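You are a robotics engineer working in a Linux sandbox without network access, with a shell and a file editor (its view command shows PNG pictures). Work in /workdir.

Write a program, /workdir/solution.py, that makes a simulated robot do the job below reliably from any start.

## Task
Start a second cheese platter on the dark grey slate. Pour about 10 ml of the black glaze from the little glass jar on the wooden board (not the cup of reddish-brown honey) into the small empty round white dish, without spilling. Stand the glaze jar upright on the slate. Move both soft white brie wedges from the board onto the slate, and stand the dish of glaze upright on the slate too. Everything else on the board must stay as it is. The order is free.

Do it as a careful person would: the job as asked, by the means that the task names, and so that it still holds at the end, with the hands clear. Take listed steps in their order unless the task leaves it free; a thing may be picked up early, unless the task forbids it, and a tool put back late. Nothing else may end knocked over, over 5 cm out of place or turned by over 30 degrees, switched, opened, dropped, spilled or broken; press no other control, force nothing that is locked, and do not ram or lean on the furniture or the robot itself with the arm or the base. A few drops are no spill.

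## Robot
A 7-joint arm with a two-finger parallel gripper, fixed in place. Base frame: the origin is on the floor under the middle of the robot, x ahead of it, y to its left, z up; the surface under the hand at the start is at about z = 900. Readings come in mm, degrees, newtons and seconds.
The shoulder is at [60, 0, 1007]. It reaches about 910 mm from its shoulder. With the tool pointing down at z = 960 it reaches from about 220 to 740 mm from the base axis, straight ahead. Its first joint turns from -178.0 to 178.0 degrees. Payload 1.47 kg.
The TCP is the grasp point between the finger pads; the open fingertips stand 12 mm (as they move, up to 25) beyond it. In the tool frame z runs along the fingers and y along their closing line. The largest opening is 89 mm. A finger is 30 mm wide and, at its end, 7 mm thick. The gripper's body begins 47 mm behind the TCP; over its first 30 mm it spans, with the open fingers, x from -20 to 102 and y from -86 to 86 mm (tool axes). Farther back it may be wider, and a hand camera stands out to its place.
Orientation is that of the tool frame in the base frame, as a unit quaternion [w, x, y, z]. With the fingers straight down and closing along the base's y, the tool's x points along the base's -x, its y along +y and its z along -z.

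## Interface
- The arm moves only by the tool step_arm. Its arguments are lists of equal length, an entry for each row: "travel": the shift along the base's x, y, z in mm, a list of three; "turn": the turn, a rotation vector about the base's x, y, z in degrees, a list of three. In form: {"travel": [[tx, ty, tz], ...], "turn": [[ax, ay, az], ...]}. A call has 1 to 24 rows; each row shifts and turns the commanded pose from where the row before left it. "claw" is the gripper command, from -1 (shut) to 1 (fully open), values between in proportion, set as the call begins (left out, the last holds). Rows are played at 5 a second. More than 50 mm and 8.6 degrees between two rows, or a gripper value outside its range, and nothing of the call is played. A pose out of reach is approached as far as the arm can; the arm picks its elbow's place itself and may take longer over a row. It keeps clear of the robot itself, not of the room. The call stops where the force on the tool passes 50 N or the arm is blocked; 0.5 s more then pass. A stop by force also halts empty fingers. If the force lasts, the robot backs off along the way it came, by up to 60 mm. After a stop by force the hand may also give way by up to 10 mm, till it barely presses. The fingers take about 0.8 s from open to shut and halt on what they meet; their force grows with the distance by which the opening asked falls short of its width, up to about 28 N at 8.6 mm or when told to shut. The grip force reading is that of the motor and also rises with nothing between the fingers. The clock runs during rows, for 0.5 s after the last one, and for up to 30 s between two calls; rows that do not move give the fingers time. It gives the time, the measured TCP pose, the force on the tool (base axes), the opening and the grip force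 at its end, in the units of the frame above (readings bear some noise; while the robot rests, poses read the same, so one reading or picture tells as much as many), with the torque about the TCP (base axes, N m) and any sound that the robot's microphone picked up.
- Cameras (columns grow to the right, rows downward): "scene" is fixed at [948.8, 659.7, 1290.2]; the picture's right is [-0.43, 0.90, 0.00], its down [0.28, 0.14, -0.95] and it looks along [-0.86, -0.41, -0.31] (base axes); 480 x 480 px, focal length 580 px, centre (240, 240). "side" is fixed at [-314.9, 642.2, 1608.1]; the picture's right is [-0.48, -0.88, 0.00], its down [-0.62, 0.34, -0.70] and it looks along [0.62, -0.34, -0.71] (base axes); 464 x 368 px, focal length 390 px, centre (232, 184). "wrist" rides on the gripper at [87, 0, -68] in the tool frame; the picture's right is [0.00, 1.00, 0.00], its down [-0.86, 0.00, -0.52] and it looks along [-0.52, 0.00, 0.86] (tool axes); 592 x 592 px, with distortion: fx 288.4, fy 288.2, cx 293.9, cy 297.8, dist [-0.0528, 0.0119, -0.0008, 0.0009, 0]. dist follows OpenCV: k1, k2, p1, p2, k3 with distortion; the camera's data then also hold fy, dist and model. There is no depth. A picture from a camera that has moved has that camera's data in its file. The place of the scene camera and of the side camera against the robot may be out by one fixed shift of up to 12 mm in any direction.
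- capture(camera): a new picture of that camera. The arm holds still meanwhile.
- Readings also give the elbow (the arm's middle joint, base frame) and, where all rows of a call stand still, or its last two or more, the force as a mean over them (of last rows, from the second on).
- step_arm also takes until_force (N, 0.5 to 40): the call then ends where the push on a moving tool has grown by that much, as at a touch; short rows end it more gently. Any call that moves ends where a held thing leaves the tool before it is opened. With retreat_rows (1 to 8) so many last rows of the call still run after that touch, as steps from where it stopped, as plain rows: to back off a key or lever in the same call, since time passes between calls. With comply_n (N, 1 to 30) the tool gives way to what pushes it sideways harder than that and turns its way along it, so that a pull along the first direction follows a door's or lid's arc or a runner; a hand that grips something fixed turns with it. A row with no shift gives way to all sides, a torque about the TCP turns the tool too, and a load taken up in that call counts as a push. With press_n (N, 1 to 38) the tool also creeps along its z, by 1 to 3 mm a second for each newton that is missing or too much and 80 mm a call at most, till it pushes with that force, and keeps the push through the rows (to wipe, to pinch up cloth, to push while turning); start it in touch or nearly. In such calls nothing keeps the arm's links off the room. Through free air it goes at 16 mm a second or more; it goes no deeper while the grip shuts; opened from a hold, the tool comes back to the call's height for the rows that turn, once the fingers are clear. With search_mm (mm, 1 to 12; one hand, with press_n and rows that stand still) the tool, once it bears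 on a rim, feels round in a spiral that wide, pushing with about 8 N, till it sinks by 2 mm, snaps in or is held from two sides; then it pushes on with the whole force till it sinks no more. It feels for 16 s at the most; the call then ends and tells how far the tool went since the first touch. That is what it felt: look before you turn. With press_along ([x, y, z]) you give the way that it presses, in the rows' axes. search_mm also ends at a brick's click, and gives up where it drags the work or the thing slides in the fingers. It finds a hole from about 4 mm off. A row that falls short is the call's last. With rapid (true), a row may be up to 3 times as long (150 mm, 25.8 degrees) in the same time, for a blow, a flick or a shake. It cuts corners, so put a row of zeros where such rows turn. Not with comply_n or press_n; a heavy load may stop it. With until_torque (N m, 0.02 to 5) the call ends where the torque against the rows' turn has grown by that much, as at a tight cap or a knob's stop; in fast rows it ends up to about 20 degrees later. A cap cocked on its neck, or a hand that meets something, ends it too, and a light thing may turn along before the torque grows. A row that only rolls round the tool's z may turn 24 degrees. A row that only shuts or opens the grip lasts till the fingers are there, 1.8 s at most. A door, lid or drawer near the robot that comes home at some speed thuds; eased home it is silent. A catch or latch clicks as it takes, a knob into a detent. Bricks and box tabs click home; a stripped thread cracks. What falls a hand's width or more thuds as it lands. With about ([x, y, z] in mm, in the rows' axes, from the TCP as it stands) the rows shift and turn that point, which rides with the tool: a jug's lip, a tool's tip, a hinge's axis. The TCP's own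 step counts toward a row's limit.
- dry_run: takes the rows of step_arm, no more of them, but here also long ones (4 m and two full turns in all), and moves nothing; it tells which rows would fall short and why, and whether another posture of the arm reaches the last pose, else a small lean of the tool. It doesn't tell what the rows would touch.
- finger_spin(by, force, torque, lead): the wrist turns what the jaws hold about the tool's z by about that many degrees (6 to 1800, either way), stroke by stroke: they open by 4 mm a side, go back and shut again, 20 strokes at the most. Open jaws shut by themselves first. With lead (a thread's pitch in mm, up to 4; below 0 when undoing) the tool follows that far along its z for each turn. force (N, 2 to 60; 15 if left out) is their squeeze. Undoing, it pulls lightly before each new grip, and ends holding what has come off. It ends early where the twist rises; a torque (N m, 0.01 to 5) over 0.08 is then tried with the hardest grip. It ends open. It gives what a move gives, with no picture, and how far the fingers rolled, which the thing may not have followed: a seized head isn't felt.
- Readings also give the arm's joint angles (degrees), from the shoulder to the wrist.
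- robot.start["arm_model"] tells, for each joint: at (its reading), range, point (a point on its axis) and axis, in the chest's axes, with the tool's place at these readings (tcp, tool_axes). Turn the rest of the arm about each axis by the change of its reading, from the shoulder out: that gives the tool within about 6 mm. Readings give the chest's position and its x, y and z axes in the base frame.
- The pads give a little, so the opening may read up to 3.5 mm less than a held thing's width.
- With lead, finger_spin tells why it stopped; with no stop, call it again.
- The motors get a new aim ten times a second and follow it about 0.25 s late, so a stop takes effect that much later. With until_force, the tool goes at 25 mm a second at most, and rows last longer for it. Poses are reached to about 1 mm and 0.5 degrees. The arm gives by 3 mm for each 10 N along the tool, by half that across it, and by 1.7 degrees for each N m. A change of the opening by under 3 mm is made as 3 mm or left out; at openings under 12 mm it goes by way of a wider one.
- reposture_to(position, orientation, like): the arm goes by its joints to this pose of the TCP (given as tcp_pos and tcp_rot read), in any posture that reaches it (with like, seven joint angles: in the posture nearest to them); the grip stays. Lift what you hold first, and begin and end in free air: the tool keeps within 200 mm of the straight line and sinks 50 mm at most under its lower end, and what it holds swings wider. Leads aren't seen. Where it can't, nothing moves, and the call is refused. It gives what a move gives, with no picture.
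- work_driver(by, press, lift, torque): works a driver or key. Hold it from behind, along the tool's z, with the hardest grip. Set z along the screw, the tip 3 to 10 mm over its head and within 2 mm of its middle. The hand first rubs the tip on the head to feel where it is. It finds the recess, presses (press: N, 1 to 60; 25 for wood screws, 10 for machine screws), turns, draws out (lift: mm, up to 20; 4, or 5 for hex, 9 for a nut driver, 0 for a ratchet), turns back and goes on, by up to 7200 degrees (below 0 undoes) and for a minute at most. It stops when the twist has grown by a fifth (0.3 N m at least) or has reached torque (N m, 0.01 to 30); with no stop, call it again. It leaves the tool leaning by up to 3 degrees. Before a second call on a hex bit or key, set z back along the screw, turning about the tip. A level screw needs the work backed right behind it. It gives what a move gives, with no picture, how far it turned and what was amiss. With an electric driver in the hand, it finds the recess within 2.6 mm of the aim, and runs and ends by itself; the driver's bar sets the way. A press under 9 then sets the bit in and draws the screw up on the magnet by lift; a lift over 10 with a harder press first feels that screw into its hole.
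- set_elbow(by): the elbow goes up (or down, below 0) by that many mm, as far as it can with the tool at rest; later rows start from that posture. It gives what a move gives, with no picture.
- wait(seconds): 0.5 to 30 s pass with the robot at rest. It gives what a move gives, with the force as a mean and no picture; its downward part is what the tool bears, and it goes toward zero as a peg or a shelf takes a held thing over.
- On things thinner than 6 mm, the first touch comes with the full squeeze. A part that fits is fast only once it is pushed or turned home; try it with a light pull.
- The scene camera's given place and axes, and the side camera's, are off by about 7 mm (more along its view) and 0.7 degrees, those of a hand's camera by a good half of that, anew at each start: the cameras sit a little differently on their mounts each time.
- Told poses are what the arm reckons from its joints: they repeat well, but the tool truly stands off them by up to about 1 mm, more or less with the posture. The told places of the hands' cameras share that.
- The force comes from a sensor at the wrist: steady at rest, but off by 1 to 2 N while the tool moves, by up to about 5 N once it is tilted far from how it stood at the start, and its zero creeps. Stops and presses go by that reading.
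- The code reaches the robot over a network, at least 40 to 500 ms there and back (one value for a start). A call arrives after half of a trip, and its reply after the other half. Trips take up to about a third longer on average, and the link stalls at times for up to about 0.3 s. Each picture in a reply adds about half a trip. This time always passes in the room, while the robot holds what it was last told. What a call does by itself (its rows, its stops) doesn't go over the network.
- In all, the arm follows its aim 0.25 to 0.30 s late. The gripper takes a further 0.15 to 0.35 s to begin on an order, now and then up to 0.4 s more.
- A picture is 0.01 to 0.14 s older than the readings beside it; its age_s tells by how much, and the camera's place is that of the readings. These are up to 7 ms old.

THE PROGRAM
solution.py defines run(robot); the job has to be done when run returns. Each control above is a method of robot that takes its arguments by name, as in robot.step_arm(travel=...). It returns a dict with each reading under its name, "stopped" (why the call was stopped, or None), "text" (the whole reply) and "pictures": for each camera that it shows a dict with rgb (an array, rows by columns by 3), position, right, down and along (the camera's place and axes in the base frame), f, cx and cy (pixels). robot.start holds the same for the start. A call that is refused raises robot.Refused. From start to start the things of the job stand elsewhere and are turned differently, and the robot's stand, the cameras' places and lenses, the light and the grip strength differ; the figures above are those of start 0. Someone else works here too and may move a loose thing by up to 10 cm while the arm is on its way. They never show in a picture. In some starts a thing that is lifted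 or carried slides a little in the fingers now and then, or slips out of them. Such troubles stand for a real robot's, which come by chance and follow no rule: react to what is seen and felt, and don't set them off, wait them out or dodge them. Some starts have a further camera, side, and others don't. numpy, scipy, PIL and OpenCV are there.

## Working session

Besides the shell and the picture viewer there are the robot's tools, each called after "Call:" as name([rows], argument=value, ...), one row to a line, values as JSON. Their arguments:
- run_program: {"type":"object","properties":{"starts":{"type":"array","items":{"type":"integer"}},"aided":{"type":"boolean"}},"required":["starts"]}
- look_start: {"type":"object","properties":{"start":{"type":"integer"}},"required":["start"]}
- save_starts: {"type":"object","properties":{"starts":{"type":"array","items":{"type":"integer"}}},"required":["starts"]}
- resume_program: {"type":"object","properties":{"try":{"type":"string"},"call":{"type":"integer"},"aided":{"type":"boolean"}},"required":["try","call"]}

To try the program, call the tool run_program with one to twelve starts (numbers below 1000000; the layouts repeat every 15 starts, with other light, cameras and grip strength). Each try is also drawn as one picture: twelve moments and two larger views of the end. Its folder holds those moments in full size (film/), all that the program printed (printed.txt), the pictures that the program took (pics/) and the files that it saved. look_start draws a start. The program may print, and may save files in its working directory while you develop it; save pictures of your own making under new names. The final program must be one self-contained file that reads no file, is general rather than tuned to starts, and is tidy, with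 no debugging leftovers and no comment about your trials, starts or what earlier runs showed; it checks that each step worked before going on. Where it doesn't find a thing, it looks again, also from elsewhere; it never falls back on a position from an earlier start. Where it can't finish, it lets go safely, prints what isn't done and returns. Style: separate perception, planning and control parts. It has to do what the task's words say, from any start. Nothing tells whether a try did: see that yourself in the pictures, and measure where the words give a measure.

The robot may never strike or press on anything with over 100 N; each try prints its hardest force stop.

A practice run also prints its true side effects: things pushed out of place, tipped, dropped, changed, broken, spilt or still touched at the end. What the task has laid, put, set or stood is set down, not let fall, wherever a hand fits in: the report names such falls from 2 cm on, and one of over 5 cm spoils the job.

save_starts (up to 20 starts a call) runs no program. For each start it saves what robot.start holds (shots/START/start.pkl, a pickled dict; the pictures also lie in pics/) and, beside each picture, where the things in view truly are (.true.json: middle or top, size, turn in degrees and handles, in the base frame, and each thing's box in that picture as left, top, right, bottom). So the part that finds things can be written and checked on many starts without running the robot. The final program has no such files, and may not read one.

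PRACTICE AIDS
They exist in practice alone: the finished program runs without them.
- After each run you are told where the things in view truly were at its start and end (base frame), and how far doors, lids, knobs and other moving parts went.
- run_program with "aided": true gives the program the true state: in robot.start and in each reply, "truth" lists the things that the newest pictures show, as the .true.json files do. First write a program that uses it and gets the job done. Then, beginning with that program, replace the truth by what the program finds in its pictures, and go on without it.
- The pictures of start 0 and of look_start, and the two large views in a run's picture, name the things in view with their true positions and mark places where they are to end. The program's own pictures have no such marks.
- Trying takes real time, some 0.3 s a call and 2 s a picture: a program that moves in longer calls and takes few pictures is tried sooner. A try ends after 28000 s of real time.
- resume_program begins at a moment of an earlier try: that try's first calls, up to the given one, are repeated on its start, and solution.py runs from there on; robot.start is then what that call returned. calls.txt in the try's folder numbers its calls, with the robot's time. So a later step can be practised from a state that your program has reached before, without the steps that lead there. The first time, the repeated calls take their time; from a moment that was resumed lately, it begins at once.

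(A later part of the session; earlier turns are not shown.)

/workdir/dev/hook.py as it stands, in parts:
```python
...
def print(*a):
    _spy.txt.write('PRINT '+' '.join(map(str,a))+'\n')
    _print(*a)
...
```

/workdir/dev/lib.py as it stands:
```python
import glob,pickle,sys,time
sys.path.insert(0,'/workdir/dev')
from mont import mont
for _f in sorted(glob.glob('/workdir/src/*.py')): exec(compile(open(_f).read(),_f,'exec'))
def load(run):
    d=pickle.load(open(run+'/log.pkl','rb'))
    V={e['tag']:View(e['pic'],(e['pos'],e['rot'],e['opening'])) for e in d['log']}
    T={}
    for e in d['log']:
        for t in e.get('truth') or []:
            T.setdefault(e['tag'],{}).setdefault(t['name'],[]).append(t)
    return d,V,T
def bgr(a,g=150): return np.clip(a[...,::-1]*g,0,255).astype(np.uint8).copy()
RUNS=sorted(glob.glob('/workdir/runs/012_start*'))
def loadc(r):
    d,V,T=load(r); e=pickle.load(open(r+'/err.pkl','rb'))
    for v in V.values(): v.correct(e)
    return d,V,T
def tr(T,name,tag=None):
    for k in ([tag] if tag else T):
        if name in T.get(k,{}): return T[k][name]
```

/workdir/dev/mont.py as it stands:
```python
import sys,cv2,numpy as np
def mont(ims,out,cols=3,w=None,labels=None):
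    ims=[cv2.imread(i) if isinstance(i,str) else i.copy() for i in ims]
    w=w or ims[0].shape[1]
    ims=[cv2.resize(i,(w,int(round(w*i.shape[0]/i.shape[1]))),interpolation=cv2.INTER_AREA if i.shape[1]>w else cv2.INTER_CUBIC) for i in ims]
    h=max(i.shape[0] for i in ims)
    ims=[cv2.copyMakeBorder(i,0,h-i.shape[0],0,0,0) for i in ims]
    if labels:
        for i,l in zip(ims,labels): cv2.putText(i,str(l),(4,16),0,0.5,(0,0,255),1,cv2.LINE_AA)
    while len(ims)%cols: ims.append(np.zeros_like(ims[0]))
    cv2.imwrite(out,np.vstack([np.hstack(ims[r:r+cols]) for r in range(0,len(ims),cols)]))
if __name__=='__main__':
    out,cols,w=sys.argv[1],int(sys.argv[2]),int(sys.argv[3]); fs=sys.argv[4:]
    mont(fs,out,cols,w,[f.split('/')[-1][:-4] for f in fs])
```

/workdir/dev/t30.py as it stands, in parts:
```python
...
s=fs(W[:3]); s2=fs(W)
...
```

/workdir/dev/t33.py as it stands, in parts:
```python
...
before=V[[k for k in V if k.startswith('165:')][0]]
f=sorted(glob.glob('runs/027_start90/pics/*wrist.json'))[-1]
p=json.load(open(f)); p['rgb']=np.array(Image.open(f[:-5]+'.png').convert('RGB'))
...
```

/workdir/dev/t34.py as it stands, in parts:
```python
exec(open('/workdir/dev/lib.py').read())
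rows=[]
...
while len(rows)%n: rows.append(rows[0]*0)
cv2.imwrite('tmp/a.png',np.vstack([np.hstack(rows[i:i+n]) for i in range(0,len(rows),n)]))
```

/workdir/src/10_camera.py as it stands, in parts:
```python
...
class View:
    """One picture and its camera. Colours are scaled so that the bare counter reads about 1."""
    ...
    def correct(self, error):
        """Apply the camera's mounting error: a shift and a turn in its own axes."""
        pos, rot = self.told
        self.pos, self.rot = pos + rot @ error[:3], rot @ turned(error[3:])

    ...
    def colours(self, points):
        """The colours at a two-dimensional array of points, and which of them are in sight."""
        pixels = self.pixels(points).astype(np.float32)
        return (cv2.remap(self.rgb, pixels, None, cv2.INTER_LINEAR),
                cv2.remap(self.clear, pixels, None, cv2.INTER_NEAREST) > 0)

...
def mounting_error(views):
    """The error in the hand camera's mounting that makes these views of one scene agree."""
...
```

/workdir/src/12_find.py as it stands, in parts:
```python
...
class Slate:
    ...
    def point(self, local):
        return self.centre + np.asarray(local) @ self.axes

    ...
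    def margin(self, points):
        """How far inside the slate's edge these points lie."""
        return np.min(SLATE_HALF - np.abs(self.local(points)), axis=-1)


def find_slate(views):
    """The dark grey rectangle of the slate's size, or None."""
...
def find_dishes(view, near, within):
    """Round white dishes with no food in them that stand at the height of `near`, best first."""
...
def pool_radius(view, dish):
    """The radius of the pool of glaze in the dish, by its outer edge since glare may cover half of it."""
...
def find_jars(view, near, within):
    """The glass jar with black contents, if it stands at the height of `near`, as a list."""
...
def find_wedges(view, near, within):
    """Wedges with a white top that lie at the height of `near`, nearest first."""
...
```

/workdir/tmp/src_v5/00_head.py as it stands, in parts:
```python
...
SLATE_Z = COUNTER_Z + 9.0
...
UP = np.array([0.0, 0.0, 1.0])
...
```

Call:
run_program(starts=[93,94,95,96,97,98,99,100,101,102,103,104], aided=false)

```text
start 93: the program ran to its end; ended at 457 s after 232 calls; force stops 0; side effects: none; picture: runs/028_start93/film.png
truly, at the start (base frame, mm): small glaze jar middle [622.0, 97.0, 935.0], turned -90.0 degrees; dip dish middle [458.0, 305.0, 915.0], turned -179.0 degrees; slate top [354.0, 10.0, 909.0], turned -77.0 degrees; brie wedge middle [632.0, -5.0, 926.0]; brie wedge middle [657.0, 36.0, 926.0]; slate middle [354.0, 10.0, 904.0], turned -77.0 degrees
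truly, at the end (base frame, mm): small glaze jar middle [378.0, 109.0, 928.0], turned 140.0 degrees; dip dish middle [401.0, -55.0, 924.0], turned 131.0 degrees; slate top [354.0, 10.0, 909.0], turned -77.0 degrees; brie wedge middle [346.0, 54.0, 919.0]; brie wedge middle [411.0, 39.0, 919.0]; slate middle [354.0, 10.0, 904.0], turned -77.0 degrees; emmental wedge middle [622.0, 169.0, 924.0], turned -90.0 degrees; emmental wedge middle [659.0, 171.0, 935.0], turned -89.0 degrees; cranberry cheese block middle [621.0, -103.0, 933.0], turned -92.0 degrees; cranberry cheese block middle [624.0, -132.0, 922.0], turned -90.0 degrees; almond middle [671.0, -58.0, 951.0], turned -137.0 degrees; cashew middle [680.0, -67.0, 959.0], turned 1.0 degrees; almond middle [687.0, -51.0, 959.0], turned 5.0 degrees; almond middle [673.0, -85.0, 951.0], turned 114.0 degrees; pecan middle [702.0, 44.0, 920.0], turned -161.0 degrees; pecan middle [707.0, 64.0, 920.0], turned 172.0 degrees
The platter is started.

start 94: the program ran to its end; ended at 533 s after 253 calls; force stops 0; side effects: none; picture: runs/028_start94/film.png
truly, at the start (base frame, mm): small glaze jar middle [406.0, 543.0, 935.0], turned -45.0 degrees; dip dish middle [4.0, 462.0, 915.0], turned -60.0 degrees; slate top [419.0, 163.0, 909.0], turned 170.0 degrees; brie wedge middle [486.0, 478.0, 926.0]; brie wedge middle [474.0, 525.0, 926.0]; emmental wedge middle [356.0, 595.0, 924.0], turned -45.0 degrees; emmental wedge middle [380.0, 622.0, 935.0], turned -44.0 degrees; slate middle [419.0, 163.0, 904.0], turned 170.0 degrees; cranberry cheese block middle [547.0, 402.0, 933.0], turned -47.0 degrees; cheddar wedge middle [451.0, 631.0, 924.0], turned -45.0 degrees; almond middle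 [557.0, 485.0, 959.0], turned 50.0 degrees; cashew middle [564.0, 469.0, 959.0], turned 46.0 degrees; pecan middle [490.0, 580.0, 920.0], turned -143.0 degrees; almond middle [559.0, 467.0, 950.0], turned -107.0 degrees; pecan middle [501.0, 563.0, 920.0], turned -116.0 degrees; pecan middle [485.0, 598.0, 920.0], turned -167.0 degrees
truly, at the end (base frame, mm): small glaze jar middle [353.0, 221.0, 928.0], turned 175.0 degrees; dip dish middle [497.0, 180.0, 924.0], turned -129.0 degrees; slate top [419.0, 163.0, 909.0], turned 170.0 degrees; brie wedge middle [428.0, 115.0, 919.0]; brie wedge middle [310.0, 153.0, 919.0]; slate middle [419.0, 163.0, 904.0], turned 170.0 degrees; cheese crumb middle [511.0, 383.0, 918.0], turned -45.0 degrees; cranberry cheese block middle [547.0, 402.0, 933.0], turned -47.0 degrees; cranberry cheese block middle [570.0, 383.0, 922.0], turned -45.0 degrees; hob power key middle [704.0, 24.0, 906.0], slid to -0.0 (shut 0.0, open 2.0); cashew middle [564.0, 469.0, 959.0], turned 46.0 degrees; almond middle [574.0, 467.0, 957.0], turned 42.0 degrees; almond middle [557.0, 485.0, 959.0], turned 50.0 degrees; flatbread wedge middle [636.0, 412.0, 922.0]; nut bowl middle [578.0, 475.0, 938.0], turned -45.0 degrees; cashew middle [566.0, 501.0, 964.0], turned 79.0 degrees
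truly, parts that move: hob power key slides from 0 (shut) to 2 (open) mm: -0 at the start, -0 to -0 on the way, -0 at the end; left peninsula cupboard door turns from 0 (shut) to 108 (open) degrees: 0 at the start, 0 to 0 on the way, 0 at the end
Trying again: the dish is no longer where it was.
The platter is started.

start 95: the program ran to its end; ended at 526 s after 235 calls; force stops 0; side effects: none; picture: runs/028_start95/film.png
truly, at the start (base frame, mm): small glaze jar middle [406.0, 543.0, 935.0], turned -45.0 degrees; dip dish middle [34.0, 605.0, 915.0], turned 45.0 degrees; slate top [412.0, 200.0, 909.0], turned 141.0 degrees; brie wedge middle [486.0, 479.0, 926.0]; brie wedge middle [474.0, 525.0, 926.0]; slate middle [412.0, 200.0, 904.0], turned 141.0 degrees
truly, at the end (base frame, mm): small glaze jar middle [393.0, 274.0, 928.0], turned -163.0 degrees; dip dish middle [486.0, 178.0, 924.0], turned -27.0 degrees; slate top [412.0, 200.0, 909.0], turned 141.0 degrees; brie wedge middle [321.0, 254.0, 919.0]; brie wedge middle [373.0, 174.0, 919.0]; slate middle [412.0, 200.0, 904.0], turned 141.0 degrees; cheese crumb middle [511.0, 383.0, 918.0], turned -45.0 degrees; cranberry cheese block middle [547.0, 402.0, 933.0], turned -47.0 degrees; cranberry cheese block middle [570.0, 383.0, 922.0], turned -45.0 degrees; almond middle [571.0, 451.0, 951.0], turned 159.0 degrees; cashew middle [563.0, 469.0, 959.0], turned 46.0 degrees; almond middle [559.0, 467.0, 950.0], turned -107.0 degrees; peanut middle [587.0, 452.0, 952.0], turned -33.0 degrees; peanut middle [580.0, 461.0, 956.0], turned 56.0 degrees; almond middle [574.0, 467.0, 957.0], turned 42.0 degrees; almond middle [557.0, 486.0, 959.0], turned 50.0 degrees
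truly, parts that move: hob power key slides from 0 (shut) to 2 (open) mm: -0 at the start, -0 to -0 on the way, -0 at the end
The platter is started.

start 96: the program ran to its end; ended at 505 s after 256 calls; force stops 0; side effects: none; picture: runs/028_start96/film.png
truly, at the start (base frame, mm): small glaze jar middle [406.0, 543.0, 935.0], turned -45.0 degrees; dip dish middle [160.0, 562.0, 915.0], turned -60.0 degrees; slate top [267.0, 297.0, 909.0], turned -45.0 degrees; brie wedge middle [486.0, 479.0, 926.0]; brie wedge middle [474.0, 525.0, 926.0]; slate middle [267.0, 297.0, 904.0], turned -45.0 degrees
truly, at the end (base frame, mm): small glaze jar middle [363.0, 264.0, 928.0], turned 179.0 degrees; dip dish middle [235.0, 370.0, 924.0], turned -80.0 degrees; slate top [267.0, 297.0, 909.0], turned -45.0 degrees; brie wedge middle [308.0, 212.0, 919.0]; brie wedge middle [235.0, 265.0, 919.0]; slate middle [267.0, 297.0, 904.0], turned -45.0 degrees; cheese crumb middle [511.0, 383.0, 918.0], turned -45.0 degrees; cranberry cheese block middle [547.0, 402.0, 933.0], turned -47.0 degrees; cranberry cheese block middle [570.0, 383.0, 922.0], turned -45.0 degrees; almond middle [551.0, 469.0, 951.0], turned -92.0 degrees; emmental wedge middle [356.0, 595.0, 924.0], turned -45.0 degrees; almond middle [559.0, 467.0, 950.0], turned -107.0 degrees; cashew middle [563.0, 469.0, 959.0], turned 46.0 degrees; almond middle [571.0, 451.0, 951.0], turned 159.0 degrees; almond middle [557.0, 486.0, 959.0], turned 50.0 degrees; almond middle [574.0, 467.0, 957.0], turned 42.0 degrees
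truly, parts that move: hob power key slides from 0 (shut) to 2 (open) mm: -0 at the start, -0 to -0 on the way, -0 at the end
Trying again: the arm stopped in row 4: the held thing left the tool; the commanded pose is now the measured one.
The platter is started.

start 97: the program ran to its end; ended at 428 s after 219 calls; force stops 0; side effects: none; picture: runs/028_start97/film.png
truly, at the start (base frame, mm): small glaze jar middle [442.0, 579.0, 935.0], turned -45.0 degrees; dip dish middle [30.0, 511.0, 915.0], turned -151.0 degrees; slate top [247.0, 392.0, 909.0], turned 56.0 degrees; brie wedge middle [521.0, 514.0, 926.0]; brie wedge middle [510.0, 560.0, 926.0]; slate middle [247.0, 392.0, 904.0], turned 56.0 degrees
truly, at the end (base frame, mm): small glaze jar middle [293.0, 378.0, 928.0], turned -63.0 degrees; dip dish middle [264.0, 470.0, 924.0], turned -179.0 degrees; slate top [247.0, 392.0, 909.0], turned 55.0 degrees; brie wedge middle [176.0, 368.0, 919.0]; brie wedge middle [229.0, 314.0, 919.0]; slate middle [247.0, 392.0, 904.0], turned 55.0 degrees; cheese crumb middle [546.0, 418.0, 918.0], turned -45.0 degrees; emmental wedge middle [391.0, 630.0, 924.0], turned -45.0 degrees; cranberry cheese block middle [583.0, 437.0, 933.0], turned -47.0 degrees; emmental wedge middle [415.0, 657.0, 935.0], turned -44.0 degrees; cranberry cheese block middle [606.0, 419.0, 922.0], turned -45.0 degrees; cashew middle [599.0, 504.0, 959.0], turned 46.0 degrees; almond middle [592.0, 521.0, 959.0], turned 50.0 degrees
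truly, parts that move: left peninsula cupboard door turns from 0 (shut) to 108 (open) degrees: 0 at the start, 0 to 0 on the way, 0 at the end
The platter is started.

start 98: the program ran to its end; ended at 491 s after 230 calls; force stops 0; side effects: none; picture: runs/028_start98/film.png
truly, at the start (base frame, mm): small glaze jar middle [621.0, 97.0, 935.0], turned -90.0 degrees; dip dish middle [413.0, 371.0, 915.0], turned -1.0 degrees; slate top [371.0, -59.0, 909.0], turned 91.0 degrees; brie wedge middle [632.0, -6.0, 926.0]; brie wedge middle [656.0, 36.0, 926.0]; slate middle [371.0, -59.0, 904.0], turned 91.0 degrees; emmental wedge middle [622.0, 168.0, 924.0], turned -90.0 degrees
truly, at the end (base frame, mm): small glaze jar middle [413.0, 34.0, 928.0], turned 130.0 degrees; dip dish middle [401.0, -130.0, 924.0], turned -70.0 degrees; slate top [371.0, -59.0, 909.0], turned 91.0 degrees; brie wedge middle [339.0, -44.0, 919.0]; brie wedge middle [431.0, -42.0, 919.0]; slate middle [371.0, -59.0, 904.0], turned 91.0 degrees; cheese crumb middle [582.0, -91.0, 918.0], turned -90.0 degrees; cranberry cheese block middle [621.0, -103.0, 933.0], turned -92.0 degrees; cranberry cheese block middle [624.0, -132.0, 922.0], turned -90.0 degrees; almond middle [671.0, -58.0, 951.0], turned -137.0 degrees; almond middle [673.0, -85.0, 951.0], turned 114.0 degrees; cashew middle [680.0, -67.0, 959.0], turned 1.0 degrees; almond middle [675.0, -65.0, 950.0], turned -152.0 degrees; peanut middle [682.0, -49.0, 952.0], turned -141.0 degrees; almond middle [686.0, -76.0, 957.0], turned -3.0 degrees; peanut middle [686.0, -85.0, 956.0], turned 11.0 degrees
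The platter is started.

start 99: the program ran to its end; ended at 453 s after 222 calls; force stops 0; side effects: none; picture: runs/028_start99/film.png
truly, at the start (base frame, mm): small glaze jar middle [406.0, 543.0, 935.0], turned -45.0 degrees; dip dish middle [249.0, 541.0, 915.0], turned 136.0 degrees; slate top [417.0, 246.0, 909.0], turned -57.0 degrees; brie wedge middle [486.0, 479.0, 926.0]; brie wedge middle [474.0, 525.0, 926.0]
truly, at the end (base frame, mm): small glaze jar middle [505.0, 193.0, 928.0], turned -139.0 degrees; dip dish middle [400.0, 324.0, 924.0], turned 104.0 degrees; slate top [417.0, 246.0, 909.0], turned -57.0 degrees; brie wedge middle [436.0, 133.0, 919.0]; brie wedge middle [372.0, 234.0, 919.0]; slate middle [417.0, 246.0, 904.0], turned -57.0 degrees; cranberry cheese block middle [547.0, 402.0, 933.0], turned -47.0 degrees; cranberry cheese block middle [570.0, 383.0, 922.0], turned -45.0 degrees; almond middle [571.0, 451.0, 951.0], turned 159.0 degrees; peanut middle [587.0, 452.0, 952.0], turned -33.0 degrees; almond middle [559.0, 467.0, 950.0], turned -107.0 degrees; cashew middle [563.0, 469.0, 959.0], turned 46.0 degrees; flatbread wedge middle [636.0, 413.0, 922.0]; peanut middle [580.0, 461.0, 956.0], turned 56.0 degrees; almond middle [574.0, 467.0, 957.0], turned 42.0 degrees; peanut middle [590.0, 461.0, 953.0], turned -3.0 degrees
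truly, parts that move: hob power key slides from 0 (shut) to 2 (open) mm: -0 at the start, -0 to -0 on the way, -0 at the end; hob minus key slides from 0 (shut) to 2 (open) mm: -0 at the start, -0 to -0 on the way, -0 at the end
The platter is started.

start 100: the program ran to its end; ended at 514 s after 225 calls; force stops 0; side effects: none; picture: runs/028_start100/film.png
truly, at the start (base frame, mm): small glaze jar middle [406.0, 614.0, 935.0], turned -45.0 degrees; dip dish middle [175.0, 723.0, 915.0], turned -134.0 degrees; slate top [347.0, 296.0, 909.0], turned 118.0 degrees; brie wedge middle [486.0, 549.0, 926.0]; brie wedge middle [474.0, 595.0, 926.0]; slate middle [347.0, 296.0, 904.0], turned 118.0 degrees
truly, at the end (base frame, mm): small glaze jar middle [429.0, 238.0, 928.0], turned -173.0 degrees; dip dish middle [339.0, 374.0, 924.0], turned -159.0 degrees; slate top [347.0, 296.0, 909.0], turned 118.0 degrees; brie wedge middle [349.0, 263.0, 919.0]; brie wedge middle [350.0, 195.0, 919.0]; slate middle [347.0, 296.0, 904.0], turned 118.0 degrees; cheese crumb middle [511.0, 453.0, 918.0], turned -45.0 degrees; cranberry cheese block middle [547.0, 472.0, 933.0], turned -47.0 degrees; cranberry cheese block middle [570.0, 454.0, 922.0], turned -45.0 degrees; cashew middle [564.0, 540.0, 959.0], turned 46.0 degrees; almond middle [574.0, 538.0, 957.0], turned 42.0 degrees; peanut middle [587.0, 523.0, 952.0], turned -33.0 degrees; almond middle [557.0, 556.0, 959.0], turned 50.0 degrees; peanut middle [568.0, 552.0, 962.0], turned 41.0 degrees; peanut middle [590.0, 532.0, 953.0], turned -3.0 degrees; peanut middle [584.0, 544.0, 960.0], turned 15.0 degrees
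truly, parts that move: hob power key slides from 0 (shut) to 2 (open) mm: -0 at the start, -0 to -0 on the way, -0 at the end
The platter is started.

start 101: the program ran to its end; ended at 423 s after 224 calls; force stops 0; side effects: none; picture: runs/028_start101/film.png
truly, at the start (base frame, mm): small glaze jar middle [621.0, 97.0, 935.0], turned -90.0 degrees; dip dish middle [421.0, 340.0, 915.0], turned -134.0 degrees; slate top [405.0, 93.0, 909.0], turned -98.0 degrees; brie wedge middle [632.0, -6.0, 926.0]; brie wedge middle [656.0, 36.0, 926.0]; slate middle [405.0, 93.0, 904.0], turned -98.0 degrees; cheese crumb middle [582.0, -91.0, 918.0], turned -90.0 degrees; cranberry cheese block middle [621.0, -103.0, 933.0], turned -92.0 degrees; almond middle [671.0, -58.0, 951.0], turned -137.0 degrees; cashew middle [680.0, -67.0, 959.0], turned 1.0 degrees; almond middle [687.0, -51.0, 959.0], turned 5.0 degrees; almond middle [675.0, -65.0, 950.0], turned -152.0 degrees; almond middle [673.0, -85.0, 951.0], turned 114.0 degrees; peanut middle [692.0, -62.0, 962.0], turned -4.0 degrees; almond middle [686.0, -76.0, 957.0], turned -3.0 degrees; emmental wedge middle [622.0, 168.0, 924.0], turned -90.0 degrees
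truly, at the end (base frame, mm): small glaze jar middle [438.0, -3.0, 928.0], turned -161.0 degrees; dip dish middle [443.0, 163.0, 924.0], turned -156.0 degrees; slate top [405.0, 93.0, 909.0], turned -98.0 degrees; brie wedge middle [416.0, 61.0, 919.0]; brie wedge middle [350.0, 25.0, 919.0]; slate middle [405.0, 93.0, 904.0], turned -98.0 degrees; cheese crumb middle [582.0, -91.0, 918.0], turned -90.0 degrees; emmental wedge middle [622.0, 168.0, 924.0], turned -90.0 degrees; cranberry cheese block middle [621.0, -103.0, 933.0], turned -92.0 degrees; emmental wedge middle [658.0, 171.0, 935.0], turned -89.0 degrees; almond middle [671.0, -58.0, 951.0], turned -137.0 degrees; cranberry cheese block middle [624.0, -132.0, 922.0], turned -90.0 degrees; almond middle [675.0, -65.0, 950.0], turned -152.0 degrees; cashew middle [680.0, -67.0, 959.0], turned 1.0 degrees; almond middle [687.0, -51.0, 959.0], turned 5.0 degrees; almond middle [673.0, -85.0, 951.0], turned 114.0 degrees
truly, parts that move: hob power key slides from 0 (shut) to 2 (open) mm: -0 at the start, -0 to -0 on the way, -0 at the end
The platter is started.

start 102: the program ran to its end; ended at 428 s after 230 calls; force stops 0; side effects: none; picture: runs/028_start102/film.png
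truly, at the start (base frame, mm): small glaze jar middle [441.0, 579.0, 935.0], turned -45.0 degrees; dip dish middle [128.0, 605.0, 915.0], turned -104.0 degrees; slate top [317.0, 317.0, 909.0], turned -23.0 degrees; brie wedge middle [521.0, 514.0, 926.0]; brie wedge middle [509.0, 560.0, 926.0]
truly, at the end (base frame, mm): small glaze jar middle [252.0, 393.0, 928.0], turned -137.0 degrees; dip dish middle [400.0, 320.0, 924.0], turned -141.0 degrees; slate top [317.0, 317.0, 909.0], turned -23.0 degrees; brie wedge middle [257.0, 327.0, 919.0]; brie wedge middle [329.0, 263.0, 919.0]; slate middle [317.0, 317.0, 904.0], turned -23.0 degrees; cheese crumb middle [546.0, 418.0, 918.0], turned -45.0 degrees; cranberry cheese block middle [582.0, 437.0, 933.0], turned -47.0 degrees; cranberry cheese block middle [605.0, 419.0, 922.0], turned -45.0 degrees; emmental wedge middle [391.0, 630.0, 924.0], turned -45.0 degrees; almond middle [594.0, 502.0, 950.0], turned -107.0 degrees; cashew middle [599.0, 504.0, 959.0], turned 46.0 degrees; almond middle [606.0, 487.0, 951.0], turned 159.0 degrees; almond middle [592.0, 521.0, 959.0], turned 50.0 degrees; almond middle [610.0, 503.0, 957.0], turned 42.0 degrees; peanut middle [615.0, 496.0, 956.0], turned 56.0 degrees
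The platter is started.

start 103: the program ran to its end; ended at 490 s after 241 calls; force stops 0; side effects: none; picture: runs/028_start103/film.png
truly, at the start (base frame, mm): small glaze jar middle [671.0, 47.0, 935.0], turned -90.0 degrees; dip dish middle [534.0, 53.0, 915.0], turned 116.0 degrees; slate top [370.0, -254.0, 909.0], turned -65.0 degrees; brie wedge middle [682.0, -56.0, 926.0]; brie wedge middle [706.0, -15.0, 926.0]
truly, at the end (base frame, mm): small glaze jar middle [385.0, -180.0, 928.0], turned -72.0 degrees; dip dish middle [432.0, -309.0, 924.0], turned 74.0 degrees; slate top [370.0, -254.0, 909.0], turned -65.0 degrees; brie wedge middle [341.0, -299.0, 919.0]; brie wedge middle [298.0, -170.0, 919.0]; slate middle [370.0, -254.0, 904.0], turned -65.0 degrees; cheese crumb middle [632.0, -141.0, 918.0], turned -90.0 degrees; cranberry cheese block middle [671.0, -153.0, 933.0], turned -92.0 degrees; cranberry cheese block middle [674.0, -182.0, 922.0], turned -90.0 degrees; almond middle [723.0, -135.0, 951.0], turned 114.0 degrees; almond middle [721.0, -108.0, 951.0], turned -137.0 degrees; cashew middle [730.0, -117.0, 959.0], turned 1.0 degrees
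truly, parts that move: hob minus key slides from 0 (shut) to 2 (open) mm: -0 at the start, -0 to -0 on the way, -0 at the end; hob power key slides from 0 (shut) to 2 (open) mm: -0 at the start, -0 to -0 on the way, -0 at the end; hob plus key slides from 0 (shut) to 2 (open) mm: -0 at the start, -0 to -0 on the way, -0 at the end; right peninsula cupboard door turns from 0 (shut) to 108 (open) degrees: 0 at the start, 0 to 0 on the way, 0 at the end
The platter is started.

start 104: the program ran to its end; ended at 463 s after 249 calls; force stops 0; side effects: none; picture: runs/028_start104/film.png
truly, at the start (base frame, mm): small glaze jar middle [406.0, 543.0, 935.0], turned -45.0 degrees; dip dish middle [192.0, 655.0, 915.0], turned -8.0 degrees; slate top [336.0, 193.0, 909.0], turned 132.0 degrees; brie wedge middle [486.0, 478.0, 926.0]; brie wedge middle [474.0, 525.0, 926.0]
truly, at the end (base frame, mm): small glaze jar middle [309.0, 290.0, 928.0], turned -173.0 degrees; dip dish middle [408.0, 155.0, 924.0], turned -30.0 degrees; slate top [336.0, 193.0, 909.0], turned 132.0 degrees; brie wedge middle [285.0, 229.0, 919.0]; brie wedge middle [314.0, 151.0, 919.0]; slate middle [336.0, 193.0, 904.0], turned 132.0 degrees; cheese crumb middle [511.0, 383.0, 918.0], turned -45.0 degrees; cranberry cheese block middle [547.0, 402.0, 933.0], turned -47.0 degrees; cranberry cheese block middle [570.0, 383.0, 922.0], turned -45.0 degrees; cashew middle [564.0, 469.0, 959.0], turned 46.0 degrees; almond middle [557.0, 485.0, 959.0], turned 50.0 degrees; almond middle [574.0, 467.0, 957.0], turned 42.0 degrees
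truly, parts that move: hob power key slides from 0 (shut) to 2 (open) mm: -0 at the start, -0 to -0 on the way, -0 at the end
Trying again: the dish is no longer where it was.
The platter is started.
```

```bash
cd /workdir && cat > dev/check.py <<'E'
exec(open('/workdir/dev/lib.py').read())
import json
from PIL import Image
def view(f):
    p=json.load(open(f)); p['rgb']=np.array(Image.open(f[:-5]+'.png').convert('RGB')); return View(p)
ims=[]
for r in sys.argv[1:]:
    fs=sorted(glob.glob(r+'/pics/*wrist.json'))
    for f in fs[::-1]:
        v=view(f); s=find_slate([v])
        if s: break
    ds=find_dishes(v,s.centre,160.); js=find_jars(v,s.centre,160.); ws=find_wedges(v,s.centre,160.)
    pr=pool_radius(v,ds[0]) if ds else -1
    print(r[5:],f[-14:-11],'pool r %.1f'%pr,'margins',[round(float(s.margin(t.outline).min())) for t in ds[:1]+js+ws])
    u,w=np.meshgrid(np.arange(-165,165,0.8),np.arange(115,-115,-0.8))
    pts=s.point(np.stack([u,w],-1))+12*UP
    im=bgr(v.colours(pts)[0],150); cv2.putText(im,r.split('start')[1]+' r=%.1f'%pr,(5,18),0,0.6,(0,255,255),2); ims.append(im)
while len(ims)%3: ims.append(ims[0]*0)
cv2.imwrite('tmp/a.png',np.vstack([np.hstack(ims[i:i+3]) for i in range(0,len(ims),3)]))
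E
python dev/check.py runs/028_start{93,94,95,96,97,98,99,100,101,102,103,104}
```

```text
028_start93 272 pool r 26.6 margins [27, 34, 69, 19]
028_start94 296 pool r -1.0 margins [38, 34, 38]
028_start95 277 pool r 27.1 margins [28, 34, 28, 30]
028_start96 298 pool r 28.2 margins [29, 33, 32, 30]
028_start97 257 pool r 26.9 margins [27, 34, 37, 42]
028_start98 269 pool r 27.0 margins [29, 36, 58, 22]
028_start99 262 pool r -1.0 margins [35, 25, 24]
028_start100 267 pool r 27.1 margins [28, 35, 63, 30]
028_start101 263 pool r 27.2 margins [29, 34, 48, 34]
028_start102 268 pool r 26.8 margins [23, 35, 30, 59]
028_start103 282 pool r 27.6 margins [24, 33, 35, 24, -39]
028_start104 288 pool r 27.9 margins [28, 36, 41, 48]
```

View /workdir/tmp/a.png

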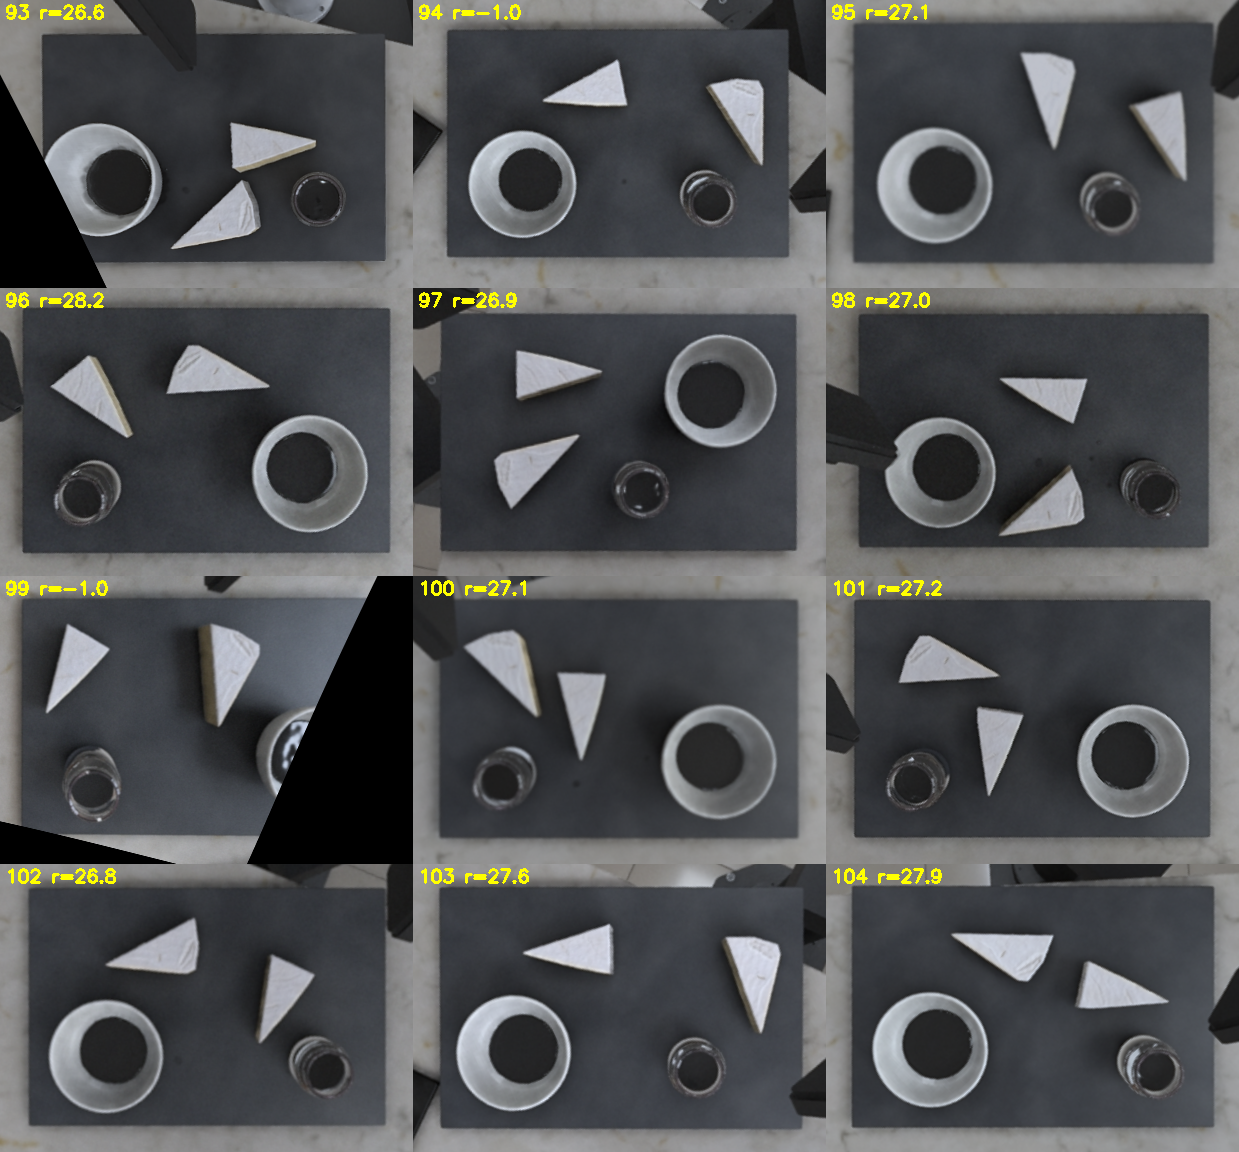

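View /workdir/runs/028_start96/film.png

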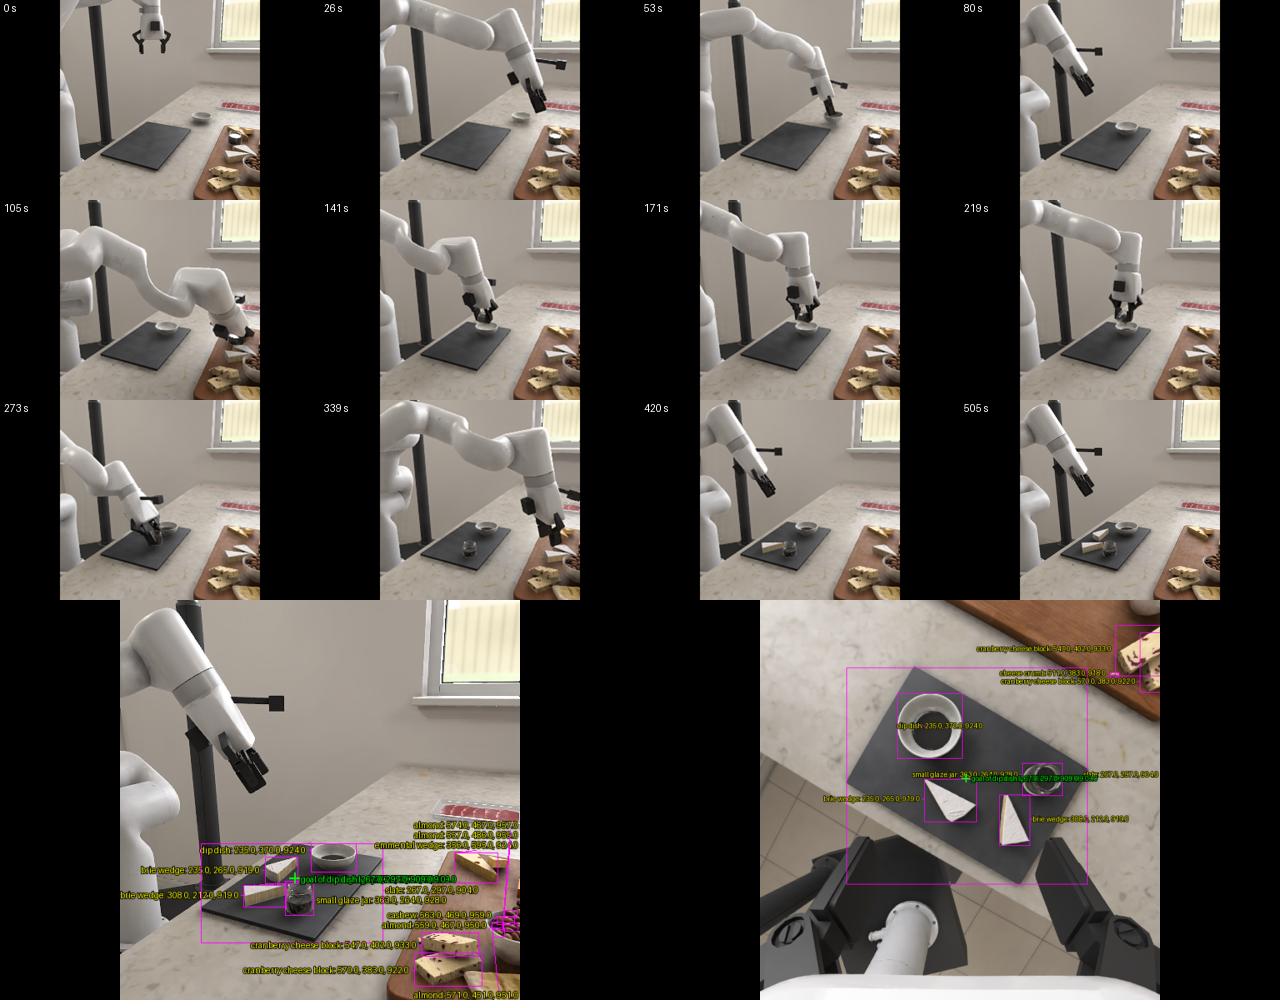

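```bash
cd /workdir && cat > dev/t36.py <<'E'
exec(open('/workdir/dev/lib.py').read())
import json
from PIL import Image
def view(f):
    p=json.load(open(f)); p['rgb']=np.array(Image.open(f[:-5]+'.png').convert('RGB')); return View(p)
for r,c in (('runs/028_start94',(497,180)),('runs/028_start99',(400,324))):
    fs=sorted(glob.glob(r+'/pics/*wrist.json'))
    vs=[view(f) for f in fs[1:8]]; e=mounting_error(vs); out=[]
    for f in fs[-16:]:
        v=view(f); v.correct(e)
        ds=find_dishes(v,np.array([*c,SLATE_Z]),20.)
        if ds: out.append((f[-14:-11],round(pool_radius(v,ds[0]),1)))
    print(r,np.round(e,1),out)
E
python dev/t36.py; awk '$2>285 && $2<400' runs/028_start96/calls.txt | tr '\n' ';' | sed 's/ s / /g'; ls runs/028_start96/pics | grep png | tail -16 | tr '\n' ' '
```

```text
runs/028_start94 [  1.7  -2.6 -14.1   0.1   0.4  -0.4] [('158', 8.0), ('161', 10.9), ('165', 14.5), ('168', 20.0), ('172', 22.1), ('175', 21.8), ('178', 26.0), ('182', 27.0), ('185', 26.2), ('205', 27.5), ('246', 26.7), ('296', 26.6)]
runs/028_start99 [ 1.2 -0.6  2.1 -0.2  0.7  0. ] [('139', 17.0), ('143', 19.4), ('146', 22.1), ('150', 24.8), ('153', 25.2), ('156', 25.2), ('160', 27.5), ('181', 26.9), ('216', 26.9), ('260', 26.9)]
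143 287.1 step_arm;144 288.6 step_arm;145 290.0 step_arm;146 294.3 reposture_to;147 296.1 step_arm;148 297.4 wait;149 297.6 capture;150 300.2 reposture_to;151 301.8 step_arm;152 302.0 capture;153 302.6 dry_run;154 304.1 step_arm;155 306.9 step_arm;156 308.3 step_arm;157 308.5 capture;158 310.5 step_arm;159 311.8 wait;160 316.4 step_arm;161 318.0 step_arm;162 319.3 wait;163 321.1 step_arm;164 322.4 wait;165 324.0 step_arm;166 325.3 wait;167 326.9 step_arm;168 328.2 wait;169 329.9 step_arm;170 331.7 step_arm;171 333.8 step_arm;172 335.6 step_arm;173 336.9 wait;174 339.1 step_arm;175 340.3 step_arm;176 341.7 step_arm;177 344.3 reposture_to;178 346.5 step_arm;179 347.8 wait;180 348.1 capture;181 350.6 reposture_to;182 352.2 step_arm;183 352.4 capture;184 353.2 dry_run;185 354.6 step_arm;186 357.2 step_arm;187 358.6 step_arm;188 358.8 capture;189 361.0 step_arm;190 362.4 wait;191 367.0 step_arm;192 368.5 step_arm;193 369.9 wait;194 371.2 step_arm;195 372.6 wait;196 374.0 step_arm;197 375.3 wait;198 376.9 step_arm;199 378.2 wait;200 379.8 step_arm;201 380.2 dry_run;202 384.8 step_arm;203 389.1 step_arm;204 393.8 step_arm;205 398.3 step_arm;146_wrist.png 150_wrist.png 153_wrist.png 156_wrist.png 160_wrist.png 181_wrist.png 184_wrist.png 190_wrist.png 215_wrist.png 218_wrist.png 224_wrist.png 255_wrist.png 257_wrist.png 261_wrist.png 266_wrist.png 298_wrist.png 
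```

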